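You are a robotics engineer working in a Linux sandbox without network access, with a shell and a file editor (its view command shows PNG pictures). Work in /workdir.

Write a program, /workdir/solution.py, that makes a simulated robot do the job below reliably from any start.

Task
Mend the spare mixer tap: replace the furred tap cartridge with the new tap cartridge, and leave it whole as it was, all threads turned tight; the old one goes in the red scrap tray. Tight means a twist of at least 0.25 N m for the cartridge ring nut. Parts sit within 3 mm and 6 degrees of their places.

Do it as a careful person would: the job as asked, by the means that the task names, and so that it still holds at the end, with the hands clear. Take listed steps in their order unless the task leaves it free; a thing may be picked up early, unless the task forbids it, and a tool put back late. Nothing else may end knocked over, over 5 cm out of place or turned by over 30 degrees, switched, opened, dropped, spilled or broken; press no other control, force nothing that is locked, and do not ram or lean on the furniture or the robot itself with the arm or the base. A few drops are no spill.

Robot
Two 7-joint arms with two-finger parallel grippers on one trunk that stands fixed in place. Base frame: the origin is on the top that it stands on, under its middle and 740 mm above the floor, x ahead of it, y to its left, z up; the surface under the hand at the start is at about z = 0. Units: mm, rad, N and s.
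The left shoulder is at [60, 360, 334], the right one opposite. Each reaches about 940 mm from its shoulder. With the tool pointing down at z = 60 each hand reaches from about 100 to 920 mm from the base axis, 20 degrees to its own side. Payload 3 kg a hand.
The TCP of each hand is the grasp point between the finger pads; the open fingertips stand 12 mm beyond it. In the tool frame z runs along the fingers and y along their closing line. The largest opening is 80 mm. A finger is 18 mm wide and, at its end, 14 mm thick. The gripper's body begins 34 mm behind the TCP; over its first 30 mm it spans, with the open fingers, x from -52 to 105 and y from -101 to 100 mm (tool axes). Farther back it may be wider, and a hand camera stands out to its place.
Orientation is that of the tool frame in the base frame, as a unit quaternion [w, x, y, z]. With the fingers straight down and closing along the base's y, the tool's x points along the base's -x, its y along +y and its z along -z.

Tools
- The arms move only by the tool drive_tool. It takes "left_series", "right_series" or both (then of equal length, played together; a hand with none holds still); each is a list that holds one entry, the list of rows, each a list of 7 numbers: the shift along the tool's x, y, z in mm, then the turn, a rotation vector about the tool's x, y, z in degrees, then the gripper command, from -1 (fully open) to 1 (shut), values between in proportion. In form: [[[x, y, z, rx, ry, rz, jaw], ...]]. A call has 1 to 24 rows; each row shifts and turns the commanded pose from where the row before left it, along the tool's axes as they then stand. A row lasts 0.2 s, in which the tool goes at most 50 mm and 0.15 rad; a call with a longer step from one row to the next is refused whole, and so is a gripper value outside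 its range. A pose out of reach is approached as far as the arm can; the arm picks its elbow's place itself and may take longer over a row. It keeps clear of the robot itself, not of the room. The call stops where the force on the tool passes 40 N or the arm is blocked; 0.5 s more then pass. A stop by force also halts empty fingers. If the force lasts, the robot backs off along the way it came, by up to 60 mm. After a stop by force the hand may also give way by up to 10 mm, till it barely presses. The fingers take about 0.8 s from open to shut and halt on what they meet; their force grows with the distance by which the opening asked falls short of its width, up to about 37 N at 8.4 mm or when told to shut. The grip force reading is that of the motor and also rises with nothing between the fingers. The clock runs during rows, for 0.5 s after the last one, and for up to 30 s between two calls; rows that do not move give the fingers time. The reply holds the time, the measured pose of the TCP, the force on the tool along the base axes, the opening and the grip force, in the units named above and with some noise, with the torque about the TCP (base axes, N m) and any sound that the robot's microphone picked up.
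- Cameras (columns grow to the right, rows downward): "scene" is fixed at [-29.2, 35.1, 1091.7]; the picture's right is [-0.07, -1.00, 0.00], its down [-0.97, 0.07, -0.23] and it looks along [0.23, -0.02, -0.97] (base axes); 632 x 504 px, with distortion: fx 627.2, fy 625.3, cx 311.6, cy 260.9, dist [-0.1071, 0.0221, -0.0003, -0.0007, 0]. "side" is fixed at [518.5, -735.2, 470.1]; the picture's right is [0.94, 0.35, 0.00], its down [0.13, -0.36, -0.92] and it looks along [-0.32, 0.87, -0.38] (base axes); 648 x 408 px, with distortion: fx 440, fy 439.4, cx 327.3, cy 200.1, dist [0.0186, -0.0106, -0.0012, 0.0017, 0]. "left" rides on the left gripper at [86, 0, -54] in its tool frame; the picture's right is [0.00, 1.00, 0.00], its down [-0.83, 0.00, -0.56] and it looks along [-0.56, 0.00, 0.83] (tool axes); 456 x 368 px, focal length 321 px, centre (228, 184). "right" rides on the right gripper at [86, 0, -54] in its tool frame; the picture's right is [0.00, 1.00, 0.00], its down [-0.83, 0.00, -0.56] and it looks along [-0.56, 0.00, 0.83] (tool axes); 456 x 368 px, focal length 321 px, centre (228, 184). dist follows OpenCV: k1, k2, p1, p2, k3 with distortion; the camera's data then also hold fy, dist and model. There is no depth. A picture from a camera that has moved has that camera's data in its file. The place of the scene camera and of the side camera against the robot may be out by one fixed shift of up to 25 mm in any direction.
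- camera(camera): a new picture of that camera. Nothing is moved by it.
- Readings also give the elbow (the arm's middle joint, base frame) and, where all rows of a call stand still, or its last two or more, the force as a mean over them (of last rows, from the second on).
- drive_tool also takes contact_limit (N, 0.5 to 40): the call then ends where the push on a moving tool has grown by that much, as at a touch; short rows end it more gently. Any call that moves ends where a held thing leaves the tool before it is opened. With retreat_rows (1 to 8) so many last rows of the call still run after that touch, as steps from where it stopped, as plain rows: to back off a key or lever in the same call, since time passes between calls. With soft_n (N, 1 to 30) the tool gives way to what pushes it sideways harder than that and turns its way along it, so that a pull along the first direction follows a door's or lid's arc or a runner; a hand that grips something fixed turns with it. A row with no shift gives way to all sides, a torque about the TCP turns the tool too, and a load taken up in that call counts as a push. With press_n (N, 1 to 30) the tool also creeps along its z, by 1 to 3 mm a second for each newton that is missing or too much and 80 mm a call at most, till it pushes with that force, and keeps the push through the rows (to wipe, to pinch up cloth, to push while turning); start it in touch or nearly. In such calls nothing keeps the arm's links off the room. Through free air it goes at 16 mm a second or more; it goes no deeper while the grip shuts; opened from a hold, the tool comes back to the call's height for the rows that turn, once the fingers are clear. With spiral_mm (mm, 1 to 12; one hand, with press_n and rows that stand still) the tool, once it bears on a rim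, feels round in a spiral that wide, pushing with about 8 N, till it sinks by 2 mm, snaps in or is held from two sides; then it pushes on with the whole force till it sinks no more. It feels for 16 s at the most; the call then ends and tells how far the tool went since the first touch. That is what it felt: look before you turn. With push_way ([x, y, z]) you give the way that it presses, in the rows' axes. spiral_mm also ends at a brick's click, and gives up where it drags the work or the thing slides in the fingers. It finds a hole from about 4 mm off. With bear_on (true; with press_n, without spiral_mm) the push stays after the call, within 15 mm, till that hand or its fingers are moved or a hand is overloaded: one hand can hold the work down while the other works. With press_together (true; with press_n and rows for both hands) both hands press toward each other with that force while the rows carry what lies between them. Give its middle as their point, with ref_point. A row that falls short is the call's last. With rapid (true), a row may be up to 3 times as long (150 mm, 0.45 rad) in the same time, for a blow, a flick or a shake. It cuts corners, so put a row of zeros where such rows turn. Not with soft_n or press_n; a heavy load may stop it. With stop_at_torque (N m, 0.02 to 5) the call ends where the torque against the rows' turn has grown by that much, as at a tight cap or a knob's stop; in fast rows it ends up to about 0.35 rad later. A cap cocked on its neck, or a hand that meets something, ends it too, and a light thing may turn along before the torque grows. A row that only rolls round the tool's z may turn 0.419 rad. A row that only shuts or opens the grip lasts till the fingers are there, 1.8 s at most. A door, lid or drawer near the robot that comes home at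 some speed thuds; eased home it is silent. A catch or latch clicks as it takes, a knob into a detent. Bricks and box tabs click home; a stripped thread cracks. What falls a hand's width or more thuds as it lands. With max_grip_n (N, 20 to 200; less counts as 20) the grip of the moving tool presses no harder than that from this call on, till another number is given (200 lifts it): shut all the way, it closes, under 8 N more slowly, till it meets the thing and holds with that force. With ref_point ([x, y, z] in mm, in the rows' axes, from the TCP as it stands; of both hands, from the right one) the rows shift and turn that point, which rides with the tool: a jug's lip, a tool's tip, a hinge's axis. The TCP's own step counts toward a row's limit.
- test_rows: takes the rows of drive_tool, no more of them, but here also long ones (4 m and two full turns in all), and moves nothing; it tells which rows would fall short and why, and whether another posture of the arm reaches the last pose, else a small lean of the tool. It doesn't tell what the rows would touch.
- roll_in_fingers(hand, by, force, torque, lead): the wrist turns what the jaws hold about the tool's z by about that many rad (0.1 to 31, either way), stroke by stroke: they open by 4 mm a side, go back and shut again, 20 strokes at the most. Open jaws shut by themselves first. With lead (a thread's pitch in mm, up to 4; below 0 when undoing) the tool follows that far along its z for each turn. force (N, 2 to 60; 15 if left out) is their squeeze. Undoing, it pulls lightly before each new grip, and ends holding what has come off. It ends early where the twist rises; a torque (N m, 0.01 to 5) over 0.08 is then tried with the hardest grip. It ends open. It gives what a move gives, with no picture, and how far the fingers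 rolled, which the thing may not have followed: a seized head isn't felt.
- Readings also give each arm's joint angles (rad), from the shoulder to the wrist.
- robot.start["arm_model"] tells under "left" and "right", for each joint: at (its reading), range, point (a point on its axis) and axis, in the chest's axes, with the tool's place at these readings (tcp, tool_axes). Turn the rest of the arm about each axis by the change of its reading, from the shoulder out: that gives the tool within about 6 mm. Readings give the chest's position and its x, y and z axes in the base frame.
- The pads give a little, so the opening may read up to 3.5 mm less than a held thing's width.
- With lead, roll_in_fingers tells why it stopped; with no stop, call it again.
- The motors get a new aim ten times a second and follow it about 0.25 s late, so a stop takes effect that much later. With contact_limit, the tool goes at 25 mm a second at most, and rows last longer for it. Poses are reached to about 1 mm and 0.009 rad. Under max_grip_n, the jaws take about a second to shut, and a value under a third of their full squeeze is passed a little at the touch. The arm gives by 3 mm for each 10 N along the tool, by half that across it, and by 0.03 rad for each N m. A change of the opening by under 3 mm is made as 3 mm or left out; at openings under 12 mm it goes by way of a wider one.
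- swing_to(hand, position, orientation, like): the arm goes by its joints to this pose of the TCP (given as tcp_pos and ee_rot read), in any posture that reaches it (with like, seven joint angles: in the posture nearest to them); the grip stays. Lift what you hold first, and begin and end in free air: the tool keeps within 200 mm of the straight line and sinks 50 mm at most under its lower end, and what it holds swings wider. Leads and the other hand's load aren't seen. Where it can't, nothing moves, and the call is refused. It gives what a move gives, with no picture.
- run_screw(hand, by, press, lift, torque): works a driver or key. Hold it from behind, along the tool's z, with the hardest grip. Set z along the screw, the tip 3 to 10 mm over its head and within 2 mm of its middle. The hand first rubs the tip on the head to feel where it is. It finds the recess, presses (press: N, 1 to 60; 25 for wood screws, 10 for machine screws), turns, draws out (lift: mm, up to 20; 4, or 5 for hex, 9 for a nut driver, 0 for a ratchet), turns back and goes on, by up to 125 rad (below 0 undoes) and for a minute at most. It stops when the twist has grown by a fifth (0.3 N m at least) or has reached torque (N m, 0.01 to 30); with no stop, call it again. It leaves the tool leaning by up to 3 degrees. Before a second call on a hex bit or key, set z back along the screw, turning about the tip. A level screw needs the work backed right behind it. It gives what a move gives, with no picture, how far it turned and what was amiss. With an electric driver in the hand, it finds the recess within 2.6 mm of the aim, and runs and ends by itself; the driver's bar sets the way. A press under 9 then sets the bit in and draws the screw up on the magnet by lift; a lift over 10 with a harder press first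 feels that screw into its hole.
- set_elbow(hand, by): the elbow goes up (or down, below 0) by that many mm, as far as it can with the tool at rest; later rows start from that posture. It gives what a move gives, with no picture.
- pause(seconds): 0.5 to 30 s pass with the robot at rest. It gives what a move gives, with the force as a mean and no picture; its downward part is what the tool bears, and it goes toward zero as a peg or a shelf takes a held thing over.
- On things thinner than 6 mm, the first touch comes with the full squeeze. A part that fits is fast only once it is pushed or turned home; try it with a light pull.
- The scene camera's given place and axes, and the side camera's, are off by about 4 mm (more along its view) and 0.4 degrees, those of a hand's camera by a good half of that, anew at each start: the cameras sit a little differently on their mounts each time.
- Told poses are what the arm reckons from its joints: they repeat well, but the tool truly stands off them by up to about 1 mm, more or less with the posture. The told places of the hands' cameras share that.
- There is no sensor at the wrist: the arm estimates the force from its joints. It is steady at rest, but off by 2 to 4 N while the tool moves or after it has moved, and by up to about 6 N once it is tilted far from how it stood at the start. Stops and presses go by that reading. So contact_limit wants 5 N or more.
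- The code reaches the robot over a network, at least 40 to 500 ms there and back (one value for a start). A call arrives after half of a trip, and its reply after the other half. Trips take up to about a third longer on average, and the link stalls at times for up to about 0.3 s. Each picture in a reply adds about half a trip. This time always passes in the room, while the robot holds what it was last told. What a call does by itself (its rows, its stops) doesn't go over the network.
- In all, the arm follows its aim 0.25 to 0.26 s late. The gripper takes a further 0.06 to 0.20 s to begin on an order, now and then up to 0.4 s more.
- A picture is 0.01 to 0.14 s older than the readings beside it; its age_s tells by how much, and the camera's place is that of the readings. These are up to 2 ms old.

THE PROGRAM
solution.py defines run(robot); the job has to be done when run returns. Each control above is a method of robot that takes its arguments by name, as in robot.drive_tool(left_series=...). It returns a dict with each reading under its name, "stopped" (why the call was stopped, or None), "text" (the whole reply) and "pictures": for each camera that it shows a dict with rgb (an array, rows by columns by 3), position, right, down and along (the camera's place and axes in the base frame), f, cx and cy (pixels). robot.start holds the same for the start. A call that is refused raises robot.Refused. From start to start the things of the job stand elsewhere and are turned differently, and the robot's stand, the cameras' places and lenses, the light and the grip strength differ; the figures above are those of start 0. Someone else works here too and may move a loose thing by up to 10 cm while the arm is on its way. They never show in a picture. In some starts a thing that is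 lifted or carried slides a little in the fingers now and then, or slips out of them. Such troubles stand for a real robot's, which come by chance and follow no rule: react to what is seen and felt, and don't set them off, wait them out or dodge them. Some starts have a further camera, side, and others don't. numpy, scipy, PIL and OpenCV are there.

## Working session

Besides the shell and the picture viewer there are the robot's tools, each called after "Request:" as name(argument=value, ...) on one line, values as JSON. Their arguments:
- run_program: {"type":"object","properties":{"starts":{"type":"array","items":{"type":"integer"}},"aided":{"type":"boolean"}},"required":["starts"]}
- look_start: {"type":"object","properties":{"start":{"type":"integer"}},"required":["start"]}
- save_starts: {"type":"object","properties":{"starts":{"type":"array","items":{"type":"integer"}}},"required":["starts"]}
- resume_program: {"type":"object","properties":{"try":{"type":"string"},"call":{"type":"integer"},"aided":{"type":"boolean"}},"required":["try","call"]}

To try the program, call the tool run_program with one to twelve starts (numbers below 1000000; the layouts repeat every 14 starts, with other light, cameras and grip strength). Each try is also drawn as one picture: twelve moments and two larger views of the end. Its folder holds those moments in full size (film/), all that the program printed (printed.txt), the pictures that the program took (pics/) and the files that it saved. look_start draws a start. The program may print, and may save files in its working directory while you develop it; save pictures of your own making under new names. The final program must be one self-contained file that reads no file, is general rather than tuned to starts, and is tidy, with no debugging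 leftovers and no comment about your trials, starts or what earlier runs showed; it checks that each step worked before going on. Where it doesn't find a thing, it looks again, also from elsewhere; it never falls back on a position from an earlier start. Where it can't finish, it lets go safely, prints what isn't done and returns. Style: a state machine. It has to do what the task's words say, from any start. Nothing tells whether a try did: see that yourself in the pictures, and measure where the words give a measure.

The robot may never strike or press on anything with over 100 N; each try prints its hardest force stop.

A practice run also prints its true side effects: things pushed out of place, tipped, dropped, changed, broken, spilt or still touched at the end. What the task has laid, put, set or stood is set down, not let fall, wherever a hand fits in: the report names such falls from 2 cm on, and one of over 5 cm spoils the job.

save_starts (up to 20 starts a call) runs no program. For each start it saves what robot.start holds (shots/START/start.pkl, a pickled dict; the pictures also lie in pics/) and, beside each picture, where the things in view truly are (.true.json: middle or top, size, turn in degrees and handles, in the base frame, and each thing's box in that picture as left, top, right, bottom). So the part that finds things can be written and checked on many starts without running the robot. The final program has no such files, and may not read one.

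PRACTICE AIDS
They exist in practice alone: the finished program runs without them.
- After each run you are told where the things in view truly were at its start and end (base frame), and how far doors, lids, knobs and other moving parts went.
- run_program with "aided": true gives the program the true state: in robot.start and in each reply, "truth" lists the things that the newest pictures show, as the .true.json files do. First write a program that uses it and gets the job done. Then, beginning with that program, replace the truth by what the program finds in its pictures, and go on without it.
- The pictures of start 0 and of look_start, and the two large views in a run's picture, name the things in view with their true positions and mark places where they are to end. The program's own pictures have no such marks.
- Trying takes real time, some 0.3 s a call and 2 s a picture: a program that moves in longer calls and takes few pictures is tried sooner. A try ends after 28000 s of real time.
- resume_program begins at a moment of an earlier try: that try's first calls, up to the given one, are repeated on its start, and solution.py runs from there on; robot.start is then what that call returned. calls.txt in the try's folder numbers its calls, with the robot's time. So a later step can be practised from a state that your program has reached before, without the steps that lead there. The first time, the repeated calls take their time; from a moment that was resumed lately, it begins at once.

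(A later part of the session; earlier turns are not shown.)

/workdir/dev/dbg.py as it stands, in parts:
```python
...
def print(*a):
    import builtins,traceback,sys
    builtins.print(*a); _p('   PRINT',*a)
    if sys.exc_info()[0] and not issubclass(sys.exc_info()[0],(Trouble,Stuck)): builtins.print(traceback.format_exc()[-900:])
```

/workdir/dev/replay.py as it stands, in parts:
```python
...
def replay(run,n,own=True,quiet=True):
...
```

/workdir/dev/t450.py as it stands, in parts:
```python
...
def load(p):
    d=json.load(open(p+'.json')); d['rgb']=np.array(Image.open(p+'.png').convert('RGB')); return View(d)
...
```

```bash
cd /workdir; cat dev/src/e_motion.py
```

```text
# ------------------------------------------------------------------------------------ motion

LAYERS = np.linspace(0, 275, 16)    # whatever is large and has not been seen past counts as this high
MARGIN = 22.0                       # by so much a large thing may be mapped too big
STIFFNESS = 2.3                     # N for each mm that the hand is held back along its fingers
MAST = [((0, 0, 0), (0, 0, 60), 45), ((-60, 0, 92), (50, 0, 92), 33), ((-10, 0, 100), (-190, 0, 1000), 24)]

# The hand in the tool's axes: balls (x, y, z, radius), corners (x, z), and points of the fingers from their pads.
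FINGERTIP = 12.3
HAND = np.array([(x, y, z, 27) for x in (-24, 8) for y in (-76, -38, 0, 38, 76) for z in (-60, -85)]
                + [(86, 0, -54, 22), (55, 0, -72, 16), (-46, 0, -48, 8)]
                + [(0, 0, z, 54) for z in (-130, -175, -220)], float)
TIP_CORNERS = np.array([(-9, FINGERTIP), (9, FINGERTIP)])
BODY_CORNERS = np.array([(-52, -44.5), (96, -49), (-52, -130)])
FINGERS = np.array(list(product((-9.5, 0, 9.5), (-22, -12, -1.5, 1.5, 12, 22), np.arange(13, -35, -4.0))))
CAMERA, CAMERA_AIM = np.array([86.0, 0.0, -54.0]), np.array([-0.62, 0.0, 0.78])
NO_LOAD = np.zeros((0, 4))
PARKING_YAWS = np.arange(0, 360, 20.0)

# Balls along the forearm: how far back from the wrist, how far inward, and their radius.
FOREARM = np.array([(0, 0, 56), (0, 78, 54), (75, 80, 45), (145, 50, 48), (215, 0, 58)], float)


def hang(corners, pitch):
    """How far the lowest of these corners of the hand is under the TCP."""
    pitch = np.radians(pitch)
    return (np.stack([np.sin(pitch), np.cos(pitch)], axis=-1) @ corners.T).max(axis=-1)


def least_height(pitch):
    """How low over a level surface the TCP may go."""
    return max(hang(TIP_CORNERS, pitch), hang(BODY_CORNERS, pitch) + 4.5)


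def straddles(pose, width, part, lie):
    """Tell whether the fingers, at this pose and so wide apart, are clear of the part."""
    fingers = lie.local(Lie.of_tool(pose).at(FINGERS + np.sign(FINGERS) * [0, width / 2, 0]))
    return not any(solid.holds(fingers).any() for solid in part.solids)


class Block:
    """An upright box with rounded corners; with no half length and half width, a cylinder."""

    def __init__(self, place, height, radius, heading=0.0, half=(0.0, 0.0)):
        self.middle, self.height, self.radius = point(place, 0), height, radius
        self.axes, self.half = level(heading + np.array([0.0, 90.0])), np.array(half, float)

    def corners(self):
        ways = level(np.arange(15, 360, 30.0))
        rim = self.middle + (np.sign(ways @ self.axes.T) * self.half) @ self.axes + self.radius * ways
        return np.vstack([rim, rim + self.height * UP])

    def distance(self, points):
        aside = np.linalg.norm(np.maximum(abs((points - self.middle) @ self.axes.T) - self.half, 0), axis=-1)
        return np.hypot(np.maximum(aside - self.radius, 0), np.maximum(points[..., 2] - self.height, 0))


class Room:
    """What the hands must keep clear of."""

    def __init__(self):
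        self.to_wall = np.zeros(GRID.shape[:2])
        self.to_clutter = np.zeros((len(LAYERS), *GRID.shape[:2]))
        self.things = {}        # name: blocks
        self.arms = []

    def columns(self):
        return MAST + [(point(arm.shoulder, 0), point(arm.shoulder, z), radius)
                       for arm in self.arms for z, radius in ((70, 82), (334, 60))]

    def map(self, overhead, close, small):
        """Map the large things and the walls. Space is free where a view shows the table through it."""
        def shows_table(view, z=0.0):
            return ndimage.binary_erosion(view.from_above(view.table, GRID + z * UP) > 0.5, iterations=1 + int(z / 100))

        def around(place, radius):
            return apart(GRID, place) < radius

        seen = np.any([shows_table(view) for view in overhead], axis=0)
        hidden = [(overhead[0].on_level(overhead[0].project(point(arm.shoulder, z)), 0), 110 + z / 6)
                  for arm in self.arms for z in range(0, 420, 30)]
        free = np.any([seen, GRID[..., 0] < 0] + [around(*patch) for patch in small + hidden], axis=0)
        solid = cv2.morphologyEx((~free).astype(np.uint8), cv2.MORPH_CLOSE, disc(3))
        large = cv2.dilate(cv2.morphologyEx(solid, cv2.MORPH_OPEN, disc(90 / CELL)), disc(44 / CELL)) & solid
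        bare = np.any([shows_table(view) for view in close], axis=0)
        footing = cv2.morphologyEx(large & ~bare, cv2.MORPH_OPEN, disc(9))
        large = ndimage.binary_propagation(footing, mask=large)     # with no footing, it was only hidden from above
        empty = [np.any([~large] + [shows_table(view, z) for view in overhead + close], axis=0) for z in LAYERS]
        self.to_clutter = ndimage.distance_transform_edt(empty, sampling=(LAYERS[1], CELL, CELL))

        for view in close:
            seen |= shows_table(view) & around(view.origin, 1.3 * view.origin[2])
        inside = cv2.morphologyEx(seen.astype(np.uint8), cv2.MORPH_OPEN, disc(6)).astype(bool)
        for arm in self.arms:
            inside |= around(arm.shoulder, 170) | around(arm.home, 140)
        hull = cv2.convexHull(np.argwhere(inside)[:, ::-1].astype(np.int32))
        self.to_wall = ndimage.distance_transform_edt(cv2.fillConvexPoly(np.zeros_like(solid), hull, 1)) * CELL - 20

    def clearance(self, centres, radii, mover=None, ignore=()):
        """How far each of these balls is from the nearest obstacle, the table apart."""
        z = centres[..., 2]
        cells = np.array([z / LAYERS[1], *np.moveaxis((centres - GRID[0, 0])[..., :2] / CELL, -1, 0)])
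        gap = np.hypot(ndimage.map_coordinates(self.to_clutter, cells, order=1, mode="nearest"),
                       np.maximum(z - LAYERS[-1], 0)) + MARGIN * ("margin" in ignore)
        gap = np.minimum(gap, ndimage.map_coordinates(self.to_wall, cells[1:], order=1, mode="nearest"))
        for name, blocks in self.things.items():
            for block in () if name in ignore else blocks:
                gap = np.minimum(gap, block.distance(centres))
        limbs = [limb for arm in self.arms if arm is not mover and "arms" not in ignore for limb in arm.limbs()]
        for a, b, radius in () if "robot" in ignore else self.columns() + limbs:
            gap = np.minimum(gap, distance_to_segment(centres, np.array(a, float), np.array(b, float)) - radius)
        return gap - radii


class Arm:
    """One arm: its reach, its way round obstacles, and the calls that move it."""

    UPPER, FORE, WRIST_BACK, WRIST_ASIDE = 326.6, 392.8, 207.0, 88.0
    SPAN = (196.0, 702.0)       # least and greatest distance from the shoulder to the wrist
    ROOMY, TIGHT = 16.0, 3.0    # the clearance wanted on the way, and the least at a grasp

    def __init__(self, robot, side, room):
        self.robot, self.side, self.room = robot, side, room
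        self.reply = robot.start
        self.shoulder = np.array([60.0, 360.0 if side == "left" else -360.0, 334.0])
        self.twist_middle = 45.0 if side == "right" else -45.0
        self.pose = np.zeros(5)                     # the commanded pose
        self.pose = self.home = self.measured()
        self.way_back = None                        # where its sweep out of the way began
        self.opening = 80.0                         # the commanded opening
        self.load = NO_LOAD                         # balls round the held part, in the tool's axes
        self.grip = 0.0                             # the opening at which that part is held
        self.latched = False                        # whether the last catch that it heard snapped in, or popped out
        self.barred = []                            # poses at which it has fallen short or met something
        self.mount = np.zeros(6)                    # the error of the hand camera's told place
        room.arms.append(self)

    # Readings.

    def call(self, control, **arguments):
        self.reply = getattr(self.robot, control)(**arguments)
        for sound in re.findall(r"\b(?:snap|pop)\b", self.reply["text"]):
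            self.latched = sound == "snap"

    def read(self, name):
        return np.array(self.reply[f"{self.side}_{name}"], float)

    def tool(self):
        return Lie(self.read("tcp_pos"), Rotation.from_quat(np.roll(self.read("ee_rot"), -1)).as_matrix())

    def measured(self):
        pose = pose_of(self.read("tcp_pos"), self.tool().axes)
        pose[3] = self.pose[3] + wrap(pose[3] - self.pose[3])
        return pose

    def force(self):
        return self.read("mean force" if f"{self.side}_mean force" in self.reply else "wrist_force")

    def look(self):
        return View(self.robot.camera(camera=self.side)["pictures"][self.side]).correct(self.mount)

    # The arm's shape, reckoned for the posture with the elbow up.

    def polar(self, pose):
        """Bearing and distance from the shoulder, height, twist of the wrist, and pitch."""
        away = pose[..., :3] - self.shoulder
        twist = wrap(pose[..., 3] - bearing(away) - self.twist_middle) + self.twist_middle
        return np.stack([bearing(away), np.hypot(away[..., 0], away[..., 1]), pose[..., 2], twist, pose[..., 4]], -1)

    def unpolar(self, polar):
        place = self.shoulder + level(polar[..., 0]) * polar[..., 1:2]
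        return np.stack([place[..., 0], place[..., 1], polar[..., 2], polar[..., 0] + polar[..., 3], polar[..., 4]], -1)

    def joints(self, poses):
        """The elbow, the wrist, and the margin of reach at these poses."""
        fingers = tool_axes(poses)[..., 2]
        flange = poses[..., :3] - self.WRIST_BACK * fingers
        across = level(bearing(flange - self.shoulder) + 90)
        aside = unit(np.cross(fingers, across))
        wrist = flange - self.WRIST_ASIDE * aside
        span = np.linalg.norm(wrist - self.shoulder, axis=-1, keepdims=True)
        toward = (wrist - self.shoulder) / span
        along = (self.UPPER ** 2 - self.FORE ** 2 + span ** 2) / (2 * span)
        upward = unit(UP - toward * toward[..., 2:])
        elbow = self.shoulder + along * toward + np.sqrt(np.maximum(self.UPPER ** 2 - along ** 2, 0)) * upward
        polar = self.polar(poses)
        forearm = unit(wrist - elbow)
        bend = np.degrees(np.arctan2((forearm * aside).sum(axis=-1), (forearm * fingers).sum(axis=-1)))
        skew = np.degrees(np.arcsin(abs((fingers * across).sum(axis=-1))))
        margins = [span[..., 0] - self.SPAN[0], self.SPAN[1] - span[..., 0],
                   1.5 * (bend + 19), 3 * (30 + np.clip(bend, 0, 45) / 3 - skew),
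                   150 - abs(polar[..., 3] - self.twist_middle), 156 - abs(polar[..., 0])]
        return elbow, wrist, np.min(margins, axis=0)

    def posture(self, pose):
        """The joint angles of the posture with the elbow up, near enough to choose it by."""
        elbow, wrist, _ = self.joints(pose)
        turn = bearing(wrist - self.shoulder)
        upper, fore, fingers = (np.degrees(np.arctan2(limb @ level(turn), limb[2])) for limb in
                                (elbow - self.shoulder, wrist - elbow, tool_axes(pose)[:, 2]))
        upper, fore, mirror = upper - 14.6, fore % 360 + 12.1, np.sign(self.twist_middle)
        twist = self.polar(pose)[3] + wrap(self.polar(pose)[0] - turn)
        return np.radians([mirror * turn, upper, 0, fore - upper, 0, wrap(fingers - fore), -mirror * twist])

    def limbs(self):
        elbow, wrist, _ = self.joints(self.pose)
        across, axes = level(self.polar(self.pose)[0] + 90), tool_axes(self.pose)
        palm = self.pose[:3] - 60 * axes[:, 2]
        return [(self.shoulder - 70 * across, self.shoulder + 70 * across, 52), (self.shoulder, elbow, 62),
                (elbow, wrist, 70), (wrist, palm, 70), (palm - 70 * axes[:, 1], palm + 70 * axes[:, 1], 60)]

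    def clearance(self, poses, ignore=(), opening=None):
        """The clearance of the hand, its load and the forearm at each pose; below 0 if out of reach."""
        half = (self.opening if opening is None else opening) / 2
        fingers = [(0, sign * (half + out), z, radius) for sign in (-1, 1)
                   for out, z, radius in ((8, 2, 11), (11, -12, 13), (14, -26, 15))]
        balls = np.vstack([HAND, fingers, self.load])
        elbow, wrist, reach = self.joints(poses)
        centres = poses[..., None, :3] + balls[:, :3] @ np.swapaxes(tool_axes(poses), -1, -2)
        inward = level(bearing(wrist - self.shoulder) + 2 * self.twist_middle)
        forearm = wrist[..., None, :] + FOREARM[:, :2] @ np.stack([unit(elbow - wrist), inward], axis=-2)
        gaps = self.room.clearance(np.concatenate([centres, forearm], axis=-2), np.r_[balls[:, 3], FOREARM[:, 2]],
                                   self, ignore)
        over_table = poses[..., 2] - hang(BODY_CORNERS, poses[..., 4])
        return np.where(reach < 0, reach - 100, np.minimum(gaps.min(axis=-1), over_table))

    # Planning.

    def cost(self, poses, back, ignore=(), opening=None):
        """What speaks against each pose, come to from so far back: little room, a folded arm, a twisted wrist."""
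        way = np.stack([backed_off(poses, distance) for distance in np.linspace(0, back, 3 if back else 1)])
        room = self.clearance(way, ignore, opening).min(axis=0)
        strain = np.maximum(30 - self.joints(poses)[2], 0) + abs(self.polar(poses)[..., 3]) / 20
        for pose in self.barred:
            strain += 50 * (apart(poses, pose) + abs(wrap(poses[..., 3:] - pose[3:])).sum(axis=-1) < 70)
        return np.where(room > self.TIGHT, strain - np.minimum(room, 40) / 2 - np.minimum(room, 15) + 35, np.inf)

    def routes(self, goal):
        """Free ways to the goal, the lowest first; each is a list of legs, each an array of poses."""
        a, b = self.polar(self.pose), self.polar(goal)
        ends = self.clearance(np.array([self.pose, goal]))
        wanted = min(self.ROOMY, ends.min() - 1)
        share = np.linspace(0, 1, 21)[:, None]
        early, late = np.clip(2.5 * share, 0, 1), np.clip(2.5 * share - 1.5, 0, 1)
        turns = [(share, share), (early, early), (late, late)]
        if abs(a[4] - b[4]) > 20:
            turns += [(early, late), (late, early)]
        low, high = sorted((a[2], b[2]))
        rises = (0, 25, 55, 90, 140, 200, 270, 340, -90, -180)
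        heights = [None] + [high + rise for rise in rises if high + rise >= low]
        for height, bulge, turn in product(heights, (0, 60, -60, 140, -140), turns):
            across = a + (b - a) * np.hstack([share, share, share, *turn])
            across[:, 1] += bulge * np.sin(np.pi * share[:, 0])
            if height is not None:
                across[:, 2] = height
            legs = [np.linspace(a, across[0], 9), across, np.linspace(across[-1], b, 9)]
            legs = [self.unpolar(leg) for leg in legs if np.ptp(leg, axis=0).max() > 0.01]
            way = np.vstack([goal, *legs])
            away = np.minimum(*(np.linalg.norm((way - end)[:, :3], axis=1) for end in (self.pose, goal)))
            if (self.clearance(way) >= np.maximum(wanted, np.minimum(away / 8 - 8, 7))).all():
                yield legs

    def series(self, poses, openings=None):
        poses = np.vstack([self.pose, poses])
        axes = tool_axes(poses)
        shifts = np.einsum("nij,ni->nj", axes[:-1], np.diff(poses[:, :3], axis=0))
        turns = Rotation.from_matrix(np.swapaxes(axes[:-1], 1, 2) @ axes[1:]).as_rotvec(degrees=True)
        grips = 1 - np.array(openings or [self.opening] * len(shifts)) / 40
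        return {f"{self.side}_series": [np.c_[shifts, turns, grips].tolist()]}

    def can_follow(self, poses):
        return not self.robot.test_rows(**self.series(poses)).get(f"{self.side} hand would fall short")

    def can_turn(self, start, end):
        """Tell whether the hand, now above the start, could turn to its yaw, go down to it and turn on to the end."""
        above = raised(start, self.pose[2] - start[2])
        turn = self.polar(start)[3] - self.polar(self.pose)[3]
        return self.can_follow([*np.linspace(above - [0, 0, 0, turn, 0], above, 4), *np.linspace(start, end, 4)])

    # Moving.

    def drive(self, poses, openings=None, **options):
        """Play these poses, one a row. Tells whether the call was stopped by a touch or a twist."""
        for first in range(0, len(poses), 24):
            batch = np.array(poses[first:first + 24])
            self.call("drive_tool", **self.series(batch, openings), **options)
            stopped = self.reply["stopped"] or ""
            short = "as far as the arm can" in self.reply["text"] or "arm near" in stopped
            self.pose = batch[-1]
            if stopped or short:
                self.pose = raised(self.measured(), -self.force()[2] / STIFFNESS)
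            if len(self.load) and self.read("opening") < self.grip - 3:
                raise Trouble("the part has slipped")
            if short or (stopped and not options) or "left the tool" in stopped:
                self.barred.append(batch[-1])
                kind = OutOfReach if short else Trouble
                raise kind(f"the {self.side} arm was stopped: {stopped or 'out of reach'}")
            if stopped:
                return True
        return False

    def steps(self, leg, step):
        """The leg cut into rows."""
        leg = np.vstack([self.pose, leg])
        leg[:, 3] = np.unwrap(leg[:, 3], period=360)
        change = np.diff(leg, axis=0)
        cost = np.maximum(np.linalg.norm(change[:, :3], axis=1) / step, np.hypot(change[:, 3], change[:, 4]) / 8)
        clock = np.r_[0, np.cumsum(cost + 1e-6)]
        ticks = np.linspace(0, clock[-1], int(np.ceil(clock[-1])) + 1)[1:]
        return np.stack([np.interp(ticks, clock, column) for column in leg.T], axis=1)

    def move(self, pose, step=20.0, rest=0, **options):
        """Go straight to the pose, and rest there for so many rows."""
        return self.drive([*self.steps([pose], step)] + [pose] * rest, **options)

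    def retreat(self, pose, **options):
        """Go straight toward the pose, as far as the arm can."""
        with suppress(OutOfReach):
            self.move(pose, **options)

    def travel(self, goal, then=()):
        """Go round the obstacles to the goal, if the arm can do that and then go on as told."""
        for _, legs in zip(range(5), self.routes(goal)):
            corners = [pose for leg in legs for pose in (leg[2::2] if len(leg) > 9 else leg[-1:])]
            if self.can_follow(corners + list(then) or [goal]):
                try:
                    for leg in legs:
                        self.drive(self.steps(leg, 25.0 if len(self.load) else 40.0))
                except OutOfReach:
                    return False
                return True
        return False

    def reach(self, poses, costs, back, onward=0.0):
        """Go and wait so far behind the best of these poses that the arm can go on to; return that pose."""
        poses = [poses[index] for index in np.argsort(costs)[:20] if np.isfinite(costs[index])]
        for _ in range(3):
            self.raise_elbow()
            for pose in poses:
                if self.travel(backed_off(pose, back), [raised(pose, onward)]):
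                    self.raise_elbow()
                    self.settle()
                    return pose
            if not poses or not self.make_room():
                break
        return None

    def make_room(self):
        """If the hand is hemmed in, go to a pose close by from which it can rise more freely."""
        shifts, share = (0, -50, 50), np.linspace(0, 1, 8)[:, None, None]
        changes = np.array(list(product(shifts, shifts, (0, 50), (0, -30, 30), (0, -self.pose[4], -20))))
        poses = self.pose + changes
        way = self.clearance(self.pose + share * changes)
        above = self.clearance(poses + share * np.outer(np.maximum(320 - poses[:, 2], 0), [0, 0, 1, 0, 0]))
        gains = np.minimum(above.min(axis=0), 25) - np.linalg.norm(changes, axis=1) / 20
        gains[way.min(axis=0) < min(way[0, 0], self.ROOMY) - 2] = -np.inf
        for index in np.argsort(-gains)[:10]:
            if gains[index] > gains[0] and self.can_follow([poses[index]]):
                self.move(poses[index], step=10)
                return True
        return False

    def settle(self, tolerance=1.1):
        """In free air: if the reckoned pose has drifted from the measured one, go to it anew."""
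        goal = self.pose
        for _ in range(2):
            error = self.measured() - goal
            if np.linalg.norm(error[:3]) > tolerance or abs(wrap(error[3:])).max() > 0.9:
                self.pose = self.measured()
                self.move(goal, rest=1)

    def jaws(self, *openings):
        """Take the fingers through these openings, one a row, and return the opening that they reach."""
        openings = np.clip(openings + openings[-1:], 0, 80).tolist()
        self.opening = openings[-1]
        self.drive([self.pose] * len(openings), openings)
        return float(self.read("opening"))

    def slacken(self):
        """Ease the squeeze before letting go, since opening from a hard grip can jolt the arm."""
        width = float(self.read("opening"))
        if self.opening == 0 and width > 16:
            self.jaws(width - 3, width - 3)

    def lower(self, pose):
        """Go down to the pose, the last of the way slowly, and stop at a touch."""
        near = raised(pose, np.clip(self.pose[2] - pose[2], 0, 9))
        rows = [*self.steps([near], 4), *np.linspace(near, pose, 6)[1:], pose, pose]
        self.drive(rows, contact_limit=9)

    def press(self, force, depth):
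        """Push straight down with up to this force, but no more than so deep, or till a catch snaps in."""
        z = floor = self.measured()[2]
        while (push := self.force()[2]) < force - 2 and z > floor - depth and not self.latched:
            self.move(raised(self.pose, -min(0.7 * (force - push) + 1, 9) / STIFFNESS), step=2, rest=3)
            sunk, z = z - self.measured()[2], self.measured()[2]
            if sunk < 0.4 and self.force()[2] < push + 1:
                break
        self.ease()

    def ease(self):
        """Take the push off what the hand bears on, without pulling at it."""
        z = self.measured()[2]
        for _ in range(3):
            if self.force()[2] > 6 and self.measured()[2] < z + 1:
                self.move(raised(self.pose, (self.force()[2] - 3) / STIFFNESS / 1.5), step=4, rest=2)
        self.pose = raised(self.measured(), -max(self.force()[2], 0) / STIFFNESS / 1.5)

    def feel_in(self):
        """Bear on a rim and feel round in a spiral, till what the hand holds sinks home."""
        self.drive([self.pose] * 3, press_n=12, spiral_mm=4)
        self.pose = self.measured()

    def roll(self, **options):
        """Let the wrist screw on what the fingers hold. Tells whether the twist rose to the torque asked."""
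        wrist = self.read("joint angles")[6]
        self.call("roll_in_fingers", hand=self.side, **options)
        turned = np.degrees(self.read("joint angles")[6] - wrist)
        self.pose = self.pose - [0, 0, 0, np.sign(self.twist_middle) * turned, 0]
        self.pose, self.opening = self.measured(), float(self.read("opening"))
        return "torque asked" in (self.reply["stopped"] or "")

    def untwist(self):
        """In free air: get back into the usual posture, if the wrist has been wound out of it."""
        self.raise_elbow()
        if abs(self.read("joint angles") - self.posture(self.pose)).max() > 0.8:
            if self.travel(raised(self.pose, max(330 - self.pose[2], 0))):
                self.swing(self.pose)

    def raise_elbow(self):
        rise = self.joints(self.pose)[0][2] - self.read("elbow")[2]
        if rise > 6:
            self.call("set_elbow", hand=self.side, by=float(rise + 10))

    def swing(self, pose):
        """Go to a pose in free air by the joints, into the posture with the elbow up."""
        turn = np.roll(Rotation.from_matrix(tool_axes(pose)).as_quat(), 1)
        try:
            self.call("swing_to", hand=self.side, position=pose[:3].tolist(), orientation=turn.tolist(),
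                      like=self.posture(pose).tolist())
        except self.robot.Refused:
            return
        self.pose = pose
        if self.reply["stopped"]:
            raise Stuck(f"the {self.side} arm has met something: {self.reply['stopped']}")

    def aloft(self, turn):
        """The high pose in which the arm points this way; behind the robot it stretches its elbow away."""
        distance = np.interp(np.abs(turn), (70, 110), (420, 490))
        return self.unpolar(np.stack(np.broadcast_arrays(turn, distance, 430.0, 0.0, 0.0), axis=-1))

    def sweep(self, turn):
        """Sweep round the shoulder till the arm points this way: slowly and by feel, as it may be unseen."""
        start = self.polar(self.pose)
        for end in np.linspace(start[0], turn, int(abs(turn - start[0]) // 50) + 2)[1:]:
            touched, arc = True, self.aloft(np.linspace(self.polar(self.pose)[0], end, 9))
            with suppress(OutOfReach):
                touched = self.drive(self.steps(arc[1:], 40.0), contact_limit=14)
            if touched:
                self.move(self.aloft(self.polar(self.pose)[0] - 8 * np.sign(turn - start[0])))
            self.swing(self.pose)
            if touched:
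                return


class Hold(NamedTuple):
    """A part in the fingers, with its lie in the tool's axes."""
    part: Part
    lie: Lie

    @property
    def upright_pitch(self):
        """The pitch at which the part would be upright."""
        return wrap(20 - np.degrees(np.arctan2(self.lie.axes[0, 2], -self.lie.axes[2, 2]))) - 20

    def pose_for(self, place, z, yaw, pitch=None):
        """The pose that has the part over the place, its lowest point at z; upright, if no pitch is given."""
        pose = pose_at(place, z, yaw, self.upright_pitch if pitch is None else pitch)
        lie = self.lie.out_of(Lie((0, 0, 0), tool_axes(pose)))
        pose[:3] -= point(lie.at(self.part.middle) if lie.tilt > 8 else lie.foot, self.part.lowest(lie))
        return pose

    def fall(self, pitch):
        """How far over a surface the part still is when the hand, at this pitch, can go no lower."""
        return max(least_height(pitch) - 1 - self.pose_for((0, 0), 0, 0, pitch)[2], 0)

    def poses_down(self, pitch):
        """The poses at this pitch that put the part down at the origin, one for each of the PARKING_YAWS."""
        return [self.pose_for((0, 0), self.fall(pitch), yaw, pitch) for yaw in PARKING_YAWS]

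    def best_pitch(self):
        """The pitch for putting the part down on its foot or else on its side, and what speaks against it."""
        def cost(pitch):
            tilt = abs(pitch - self.upright_pitch)
            steady = tilt < self.part.tipping or abs(tilt - 90) < 3 and self.part is not NUT
            return (tilt + 1.5 * self.fall(pitch) if steady and self.fall(pitch) < 36 else 200 + abs(pitch) / 10), pitch

        pitches = np.linspace(np.clip(self.upright_pitch, -91, 50), 0, 47 if abs(self.upright_pitch) > 20 else 3)
        return min(map(cost, pitches))[::-1]
```

```bash
cd /workdir; cat dev/build.sh; cat dev/log.py; cat dev/dbg.py | head -80; cat dev/replay.py; dev/build.sh dev/log.py dev/dbg.py; wc -l solution.py
```

```text
#!/bin/bash
# build.sh [extra dev files...]
cd /workdir; cat dev/src/[a-y]_*.py > solution.py; for f in "$@"; do cat $f >> solution.py; done; python3 -m py_compile solution.py && wc -l solution.py


# ---- dev only
import pickle, time as _time
np.set_printoptions(precision=1, suppress=True, linewidth=220)
OFFLINE=False
class Spy:
    """Wraps the robot: prints each call, saves pictures with truth."""
    def __init__(s, robot, verbose=True):
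        s.r=robot; s.start=robot.start; s.last=robot.start; s.Refused=robot.Refused; s.n=0; s.tag=''; s.log=[]; s.verbose=verbose
        s.truth={t['name']:t for t in robot.start.get('truth') or []}
        if not OFFLINE: pickle.dump(dict(robot.start),open('replay.pkl','wb'))
    def __getattr__(s,name):
        def call(**kw):
            try: r=getattr(s.r,name)(**kw)
            except s.Refused as e:
                _p('   REFUSED',name,e); raise
            s.n+=1
            q=dict(r); q['pictures']={c:dict(p,rgb=cv2.imencode('.png',p['rgb'])[1]) for c,p in (r.get('pictures') or {}).items()}
            if not OFFLINE:
                with open('replay.pkl','ab') as o: pickle.dump((name,kw,q),o)
            if name=='camera':
                c=kw['camera']; p=dict(r['pictures'][c]); p['rgb']=cv2.imencode('.png',p['rgb'][...,::-1])[1]
                for t in r.get('truth') or []: s.truth[t['name']]=t
                import sys; f=sys._getframe(1); st=[]
                while f and len(st)<4: st.append(f.f_code.co_name); f=f.f_back
                rec=dict(n=s.n,cam=c,tag=s.tag,stack=st,pic=p,truth=r.get('truth'),rd={k:v for k,v in s.last.items() if k not in('pictures','truth','arm_model')})
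                if not OFFLINE:
                    with open('log.pkl','ab') as o: pickle.dump(rec,o)
                if True: _p(f'  {s.n} pic {c} {st[1:3]}',' | '.join(f"{t['name'][:6]} {[int(v) for v in t['centre']]} {t['yaw']:.0f} {t['tilt']}" for t in r.get('truth') or [] if any(k in t['name'] for k in('cartridge','lever'))))
            elif name=='test_rows':
                bad=[v for k,v in r.items() if 'fall short' in k and v]
                if bad: _p(f'  {s.n} test short',str(bad)[:150])
            else:
                s.last=r; h=kw.get('hand') or ('left' if 'left_series' in kw else 'right')
                ex=[l for l in r['text'].split('\n') if not l.startswith(('chest','left_','right_','t:','right joints','left joints','stopped'))]
                R=Rotation.from_quat(np.roll(r[h+'_ee_rot'],-1)).as_matrix(); yaw=bearing(R[:,1])-90; pit=np.degrees(np.arctan2(R[:,2]@level(yaw),-R[2,2]))
                _p(f"  {s.n} {name[:5]} {h[0]} t{r['t']:.0f} {np.array(r[h+'_tcp_pos'])} {wrap(yaw):.1f} {pit:.1f} F{np.array(r.get(h+'_mean force',r[h+'_wrist_force']))} Mz{r[h+'_ft_torque'][2]} o{r[h+'_opening']} g{r[h+'_gripper_force']:.0f} q3 {r[h+'_joint angles'][2]:.1f}",(r['stopped'] or '')[:60],str(ex)[:120] if ex else '')
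            return r
        return call

# ---- dev only
VERBOSE=False
NAMES={LEVER:'mixer lever',NUT:'cartridge ring nut',OLD:'furred tap cartridge',NEW:'new tap cartridge'}
def _p(*a): open('dbg.txt','a').write(' '.join(str(x) for x in a)+'\n')
_fit=fit
def _wrap(name,cls=Job):
    f=getattr(cls,name)
    def g(s,*a,**k):
        n=s.robot.n; r=f(s,*a,**k)
        ex=''
        if name=='see_held': ex=f'{s.hold.lie.foot} up {s.hold.upright_pitch:.1f}'
        if name=='see_tap': ex=f'{r.foot-s.tap.foot}'
        if name in('see_again','confirm'): l=r if name=='confirm' else s.lies.get(a[0]); ex=f'{a[0].name} {l.foot} h{l.heading:.0f} t{l.tilt:.0f}' if l else ''
        if name=='guesses': ex=str([(f.foot.round().tolist(),round(f.tilt)) for f in r])
        if name=='see_on_tap': ex=f'{r.foot} {r.heading:.1f}' if r else 'none'
        _p('   ',s.robot.n,name,r if isinstance(r,(bool,np.bool_)) else '',ex,f'share {LAST[0].share:.2f}' if cls is Job else ''); return r
    setattr(cls,name,g)
LAST=[Fit(None,0,0)]
def fit(*a,**k):
    LAST[0]=_fit(*a,**k); return LAST[0]
for _n in 'see_held see_on_tap see_again confirm guesses check_seat shows_in_tray'.split(): _wrap(_n)
for _n in 'roll make_room'.split(): _wrap(_n,Arm)
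_yw=Job.yaw_window
def _y(s,*a): r=_yw(s,*a); _p('    window',a,np.array(r)); return r
Job.yaw_window=_y
def _state(name):
    f=getattr(Job,name)
    def g(s):
        if name!='decide':
            _p(s.robot.n,f"t{s.robot.last['t']:.0f}",name.upper(),s.part.name if s.part else '',s.arm.side if s.arm else '')
            try: open(f'job{s.robot.n}.pkl','wb').write(pickle.dumps(dict(state=name,screwed=s.screwed,scrapped=s.scrapped,fitted=[p.name for p in s.fitted]))) if False else None
            except Exception: pass
        return f(s)
    setattr(Job,name,g)
for _s in State:
    if _s is not State.DONE: _state(_s.name.lower())
def run(robot):
    Job(Spy(robot,VERBOSE)).run()
    import resource; _p('PEAK MB',resource.getrusage(0).ru_maxrss//1024,resource.getrlimit(resource.RLIMIT_AS))
_rl=Job.rate_lever_turns
def _r(s): r=_rl(s); _p('    lever turns',r); return r
Job.rate_lever_turns=_r
_bo=best_of
def best_of(f): LAST[0]=_bo(f); return LAST[0]
def print(*a):
    import builtins,traceback,sys
    builtins.print(*a); _p('   PRINT',*a)
    if sys.exc_info()[0] and not issubclass(sys.exc_info()[0],(Trouble,Stuck)): builtins.print(traceback.format_exc()[-900:])
"""replay a run's recorded replies through its own (or the present) program, up to call n; returns the Job"""
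import pickle,glob,cv2,numpy as np,os,sys
class End(BaseException): pass
def replay(run,n,own=True,quiet=True):
    d=glob.glob(f'/workdir/runs/{run}*')[0]; G={'__name__':'sol'}
    exec(open(d+'/solution.py' if own else '/workdir/solution.py').read(),G); G['OFFLINE']=True
    G['_p']=(lambda *a:None) if quiet else print
    f=open(d+'/replay.pkl','rb')
    class R:
        start=pickle.load(f); k=0
        class Refused(Exception): pass
        def __getattr__(s,name):
            def call(**kw):
                if s.k>=n:
                    if s.free: return {}
                    raise End
                nm,k0,r=pickle.load(f); s.k+=1
                assert nm==name,(s.k,nm,name)
                for p in r['pictures'].values(): p['rgb']=cv2.imdecode(p['rgb'],1)
                return r
            return call
    r=R(); r.free=False; jobs=[]; init=G['Job'].__init__
    def ini(s,robot): jobs.append(s); init(s,robot)
    G['Job'].__init__=ini
    try: G['run'](r)
    except End: pass
    r.free=True
    return jobs[0],G
2144 solution.py
2144 solution.py
```

Request:
run_program(starts=[450])

```text
start 450: the program ran to its end; ended at 65 s after 72 calls; force stops 0; side effects: none; picture: runs/135_start450/film.png
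truly, at the start (base frame, mm): new tap cartridge middle [336.0, 303.0, 34.0], turned -82.0 degrees; cartridge ring nut middle [210.0, 290.0, 96.0], turned 180.0 degrees; mixer lever middle [210.0, 324.0, 129.0], turned 180.0 degrees; scrap dish top [205.0, -210.0, 4.0], turned -90.0 degrees; hobby tool box lid middle [634.0, 640.0, 167.0], turned to -0.0 degrees (shut 0.0, open 105.0); leaflet middle [547.0, 103.0, 133.0], turned -82.0 degrees; hobby tool box middle [635.0, 640.0, 62.0], turned -90.0 degrees; third socket switch middle [758.0, -255.0, 287.0], turned to -7.0 degrees (shut -7.0, open 7.0)
truly, at the end (base frame, mm): new tap cartridge middle [336.0, 303.0, 34.0], turned -82.0 degrees; cartridge ring nut middle [210.0, 290.0, 96.0], turned 180.0 degrees; mixer lever middle [210.0, 324.0, 129.0], turned 180.0 degrees; scrap dish top [205.0, -210.0, 4.0], turned -90.0 degrees; fourth socket switch middle [758.0, -285.0, 287.0], turned to 7.0 degrees (shut -7.0, open 7.0); third socket switch middle [758.0, -255.0, 287.0], turned to -7.0 degrees (shut -7.0, open 7.0)
truly, parts that move: hobby tool box lid turns from 0 (shut) to 105 (open) degrees: -0 at the start, -0 to -0 on the way, -0 at the end; third socket switch turns from -7 (shut) to 7 (open) degrees: -7 at the start, -7 to -7 on the way, -7 at the end; fourth socket switch turns from -7 (shut) to 7 (open) degrees: 7 at the start, 7 to 7 on the way, 7 at the end
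Giving up: the tap cannot be made out from close by.
Not done: the old cartridge is not in the tray; the new cartridge is not fitted; the ring nut is not fitted; the lever is not fitted
```

```bash
cd /workdir; dev/build.sh; cut -c1-230 runs/135_start450/dbg.txt | head -100; cat > dev/t450b.py <<'E'
import sys; sys.path.insert(0,'dev')
import pickle, numpy as np
f=open('runs/135_start450/replay.pkl','rb'); pickle.load(f); k=0
while True:
    try: nm,kw,r=pickle.load(f)
    except EOFError: break
    k+=1
    if nm=='test_rows' and k in(20,21,30,45,60,70): print(k,r['text'][:600],'\n')
E
python3 dev/t450b.py
```

```text
2055 solution.py
0 t0 SURVEY  
  2 drive l t3 [423.3 570.3 430.5] 30.2 0.1 F[-0.1 -0.1  0.7] Mz-0.08 o80.1 g0 q3 -0.1  
  3 swing l t4 [423.7 569.7 430. ] 30.0 0.1 F[-0.1  0.5  0.9] Mz-0.12 o80.1 g0 q3 -0.0  
  4 drive l t15 [224.  746.5 430. ] 66.9 0.2 F[1.4 0.5 2.7] Mz-0.03 o80.1 g0 q3 -0.3  
  5 swing l t17 [224.1 746.6 430. ] 66.9 0.2 F[0.  1.3 2.7] Mz0.09 o80.1 g0 q3 0.0  
  6 drive l t29 [-57.2 825.2 429.9] 104.0 -0.0 F[1.2 0.6 1.5] Mz-0.01 o80.1 g0 q3 -0.3  
  7 swing l t30 [-57.4 825.1 429.9] 104.0 -0.0 F[1.1 0.6 0.9] Mz0.01 o80.1 g0 q3 -0.0  
  8 drive l t44 [-321.6  666.5  429.5] 141.2 -0.1 F[1.5 1.4 1.3] Mz-0.01 o80.1 g0 q3 -0.4  
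  9 swing l t45 [-322.1  667.1  430. ] 141.2 -0.1 F[1.2 1.9 1. ] Mz-0.02 o80.1 g0 q3 -0.1  
  11 drive r t47 [ 454.3 -216.3  429.3] 20.1 0.0 F[0.3 1.5 0.1] Mz0.04 o80.1 g0 q3 -0.1  
  12 swing r t48 [ 454.3 -216.   430.3] 20.1 -0.1 F[0.1 1.8 0.1] Mz0.03 o80.1 g0 q3 0.0  
  13 pic scene ['survey', 'g'] 
  15 pic right ['survey', 'g'] 
  17 drive r t53 [ 454.6 -216.1  429.9] 92.1 -0.1 F[0.1 1.2 0.6] Mz0.08 o80.1 g0 q3 -0.2  
  18 pic right ['survey', 'g'] 
18 t53 MEASURE_TAP  right
  19 pic scene ['see_past', 'measure_tap'] 
  20 test short ['row 10, 11 (row 10: the arm would meet the other arm; short by 8.0 mm and 0.017 rad; no clear posture reaches the last pose from here; it does with 
  21 test short ['row 10, 11 (row 10: the arm would meet the other arm; short by 6.0 mm and 0.0 rad; no clear posture reaches the last pose from here; it does with th
  22 test short ['row 10, 11 (row 10: the arm would meet the other arm; short by 6.0 mm and 0.0 rad; no clear posture reaches the last pose from here; it does with th
  23 test short ['row 10, 11 (row 10: the arm would meet the other arm; short by 8.0 mm and 0.017 rad; no clear posture reaches the last pose from here; it does with 
  24 test short ['row 10, 11 (row 10: the arm would meet the other arm; short by 8.0 mm and 0.017 rad; no clear posture reaches the last pose from here; it does with 
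  25 test short ['row 10, 11 (row 10: the arm would meet the other arm; short by 8.0 mm and 0.0 rad; no clear posture reaches the last pose from here; it does with th
  26 test short ['row 10, 11 (row 10: the arm would meet the other arm; short by 6.0 mm and 0.0 rad; no clear posture reaches the last pose from here; it does with th
  27 test short ['row 10, 11 (row 10: the arm would meet the other arm; short by 6.0 mm and 0.0 rad; no clear posture reaches the last pose from here; it does with th
  28 test short ['row 10, 11 (row 10: the arm would meet the other arm; short by 6.0 mm and 0.0 rad; no clear posture reaches the last pose from here; it does with th
  29 test short ['row 10, 11 (row 10: the arm would meet the other arm; short by 8.0 mm and 0.017 rad; no clear posture reaches the last pose from here; it does with 
  30 test short ['row 10, 11 (row 10: the arm would meet the other arm; short by 6.0 mm and 0.0 rad; no clear posture reaches the last pose from here; it does with th
  31 test short ['row 10, 11 (row 10: the arm would meet the other arm; short by 8.0 mm and 0.017 rad; no clear posture reaches the last pose from here; it does with 
  32 test short ['row 10, 11 (row 10: the arm would meet the other arm; short by 6.0 mm and 0.0 rad; no clear posture reaches the last pose from here; it does with th
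  33 test short ['row 10, 11 (row 10: the arm would meet the other arm; short by 8.0 mm and 0.0 rad; no clear posture reaches the last pose from here; it does with th
  34 test short ['row 10, 11 (row 10: the arm would meet the other arm; short by 8.0 mm and 0.017 rad; no clear posture reaches the last pose from here; it does with 
  35 test short ['row 10, 11 (row 10: the arm would meet the other arm; short by 9.0 mm and 0.017 rad; no clear posture reaches the last pose from here; it does with 
  36 test short ['row 10, 11 (row 10: the arm would meet the other arm; short by 9.0 mm and 0.017 rad; no clear posture reaches the last pose from here; it does with 
  37 test short ['row 10, 11 (row 10: the arm would meet the other arm; short by 9.0 mm and 0.017 rad; no clear posture reaches the last pose from here; it does with 
  38 test short ['row 10, 11 (row 10: the arm would meet the other arm; short by 10.0 mm and 0.017 rad; no clear posture reaches the last pose from here; it does with
  39 test short ['row 10, 11 (row 10: the arm would meet the other arm; short by 10.0 mm and 0.017 rad; no clear posture reaches the last pose from here; it does with
  40 test short ['row 10, 11 (row 10: the arm would meet the other arm; short by 20.0 mm and 0.035 rad; no clear posture reaches the last pose from here; it does with
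  41 test short ['row 10, 11 (row 10: the arm would meet the other arm; short by 18.0 mm and 0.017 rad; no clear posture reaches the last pose from here; it does with
  42 test short ['row 10, 11 (row 10: the arm would meet the other arm; short by 20.0 mm and 0.035 rad; no clear posture reaches the last pose from here; it does with
  43 test short ['row 10, 11 (row 10: the arm would meet the other arm; short by 33.0 mm and 0.052 rad; no clear posture reaches the last pose from here; it does with
  44 test short ['row 10, 11 (row 10: the arm would meet the other arm; short by 33.0 mm and 0.052 rad; no clear posture reaches the last pose from here; it does with
  45 test short ['row 10, 11 (row 10: the arm would meet the other arm; short by 20.0 mm and 0.017 rad; no clear posture reaches the last pose from here; it does with
  46 test short ['row 10, 11 (row 10: the arm would meet the other arm; short by 18.0 mm and 0.017 rad; no clear posture reaches the last pose from here; it does with
  47 test short ['row 10, 11 (row 10: the arm would meet the other arm; short by 18.0 mm and 0.0 rad; no clear posture reaches the last pose from here; it does with t
  48 test short ['row 10, 11 (row 10: the arm would meet the other arm; short by 33.0 mm and 0.035 rad; no clear posture reaches the last pose from here; it does with
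  49 test short ['row 10, 11 (row 10: the arm would meet the other arm; short by 31.0 mm and 0.052 rad; no clear posture reaches the last pose from here; it does with
  50 test short ['row 10, 11 (row 10: the arm would meet the other arm; short by 18.0 mm and 0.035 rad; no clear posture reaches the last pose from here; it does with
  51 test short ['row 10, 11 (row 10: the arm would meet the other arm; short by 18.0 mm and 0.017 rad; no clear posture reaches the last pose from here; it does with
  52 test short ['row 10, 11 (row 10: the arm would meet the other arm; short by 18.0 mm and 0.035 rad; no clear posture reaches the last pose from here; it does with
  53 test short ['row 10, 11 (row 10: the arm would meet the other arm; short by 33.0 mm and 0.052 rad; no clear posture reaches the last pose from here; it does with
  54 test short ['row 10, 11 (row 10: the arm would meet the other arm; short by 35.0 mm and 0.052 rad; no clear posture reaches the last pose from here; it does with
  55 test short ['row 10, 11 (row 10: the arm would meet the other arm; short by 18.0 mm and 0.035 rad; no clear posture reaches the last pose from here; it does with
  56 test short ['row 10, 11 (row 10: the arm would meet the other arm; short by 18.0 mm and 0.017 rad; no clear posture reaches the last pose from here; it does with
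  57 test short ['row 10, 11 (row 10: the arm would meet the other arm; short by 18.0 mm and 0.052 rad; no clear posture reaches the last pose from here; it does with
  58 test short ['row 10, 11 (row 10: the arm would meet the other arm; short by 32.0 mm and 0.07 rad; no clear posture reaches the last pose from here; it does with 
  59 test short ['row 10, 11 (row 10: the arm would meet the other arm; short by 33.0 mm and 0.052 rad; no clear posture reaches the last pose from here; it does with
  60 test short ['row 10, 11 (row 10: the arm would meet the other arm; short by 18.0 mm and 0.017 rad; no clear posture reaches the last pose from here; it does with
  61 test short ['row 10, 11 (row 10: the arm would meet the other arm; short by 18.0 mm and 0.017 rad; no clear posture reaches the last pose from here; it does with
  62 test short ['row 10, 11 (row 10: the arm would meet the other arm; short by 20.0 mm and 0.017 rad; no clear posture reaches the last pose from here; it does with
  63 test short ['row 10, 11 (row 10: the arm would meet the other arm; short by 33.0 mm and 0.017 rad; no clear posture reaches the last pose from here; it does with
  64 test short ['row 10, 11 (row 10: the arm would meet the other arm; short by 23.0 mm and 0.035 rad; no clear posture reaches the last pose from here; it does with
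  65 test short ['row 10, 11 (row 10: the arm would meet the other arm; short by 35.0 mm and 0.07 rad; no clear posture reaches the last pose from here; it does with 
  66 test short ['row 10, 11 (row 10: the arm would meet the other arm; short by 30.0 mm and 0.035 rad; no clear posture reaches the last pose from here; it does with
  67 test short ['row 10, 11 (row 10: the arm would meet the other arm; short by 52.0 mm and 0.349 rad; no clear posture reaches the last pose from here; it does with
  68 test short ['row 10, 11 (row 10: the arm would meet the other arm; short by 37.0 mm and 0.07 rad; no clear posture reaches the last pose from here; it does with 
  69 test short ['row 10, 11 (row 10: the arm would meet the other arm; short by 32.0 mm and 0.052 rad; no clear posture reaches the last pose from here; it does with
    69 make_room False  
   PRINT Giving up: the tap cannot be made out from close by.
69 t53 GIVE_UP  right
   PRINT Not done: the old cartridge is not in the tray; the new cartridge is not fitted; the ring nut is not fitted; the lever is not fitted
  71 drive r t64 [ 480.5 -360.3  429.9] -0.3 0.1 F[ 0.7  2.1 -0.8] Mz0.02 o80.1 g0 q3 -0.1  
  72 swing r t65 [ 480.  -360.5  430.3] 0.0 0.1 F[-0.2  1.4 -1.3] Mz0.05 o80.1 g0 q3 -0.0  
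PEAK MB 270 (-1, -1)
20 right hand would fall short: row 10, 11 (row 10: the arm would meet the other arm; short by 8.0 mm and 0.017 rad; no clear posture reaches the last pose from here; it does with the tool turned by [0.227, -0.122, 0.0] rad about the base axes) 

21 right hand would fall short: row 10, 11 (row 10: the arm would meet the other arm; short by 6.0 mm and 0.0 rad; no clear posture reaches the last pose from here; it does with the tool turned by [0.227, -0.122, 0.0] rad about the base axes) 

30 right hand would fall short: row 10, 11 (row 10: the arm would meet the other arm; short by 6.0 mm and 0.0 rad; no clear posture reaches the last pose from here; it does with the tool turned by [-0.14, 0.227, 0.0] rad about the base axes) 

45 right hand would fall short: row 10, 11 (row 10: the arm would meet the other arm; short by 20.0 mm and 0.017 rad; no clear posture reaches the last pose from here; it does with the tool turned by [0.0, 0.262, 0.0] rad about the base axes) 

60 right hand would fall short: row 10, 11 (row 10: the arm would meet the other arm; short by 18.0 mm and 0.017 rad; no clear posture reaches the last pose from here; it does with the tool turned by [-0.14, 0.227, 0.0] rad about the base axes) 

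70 every row is in reach 
```

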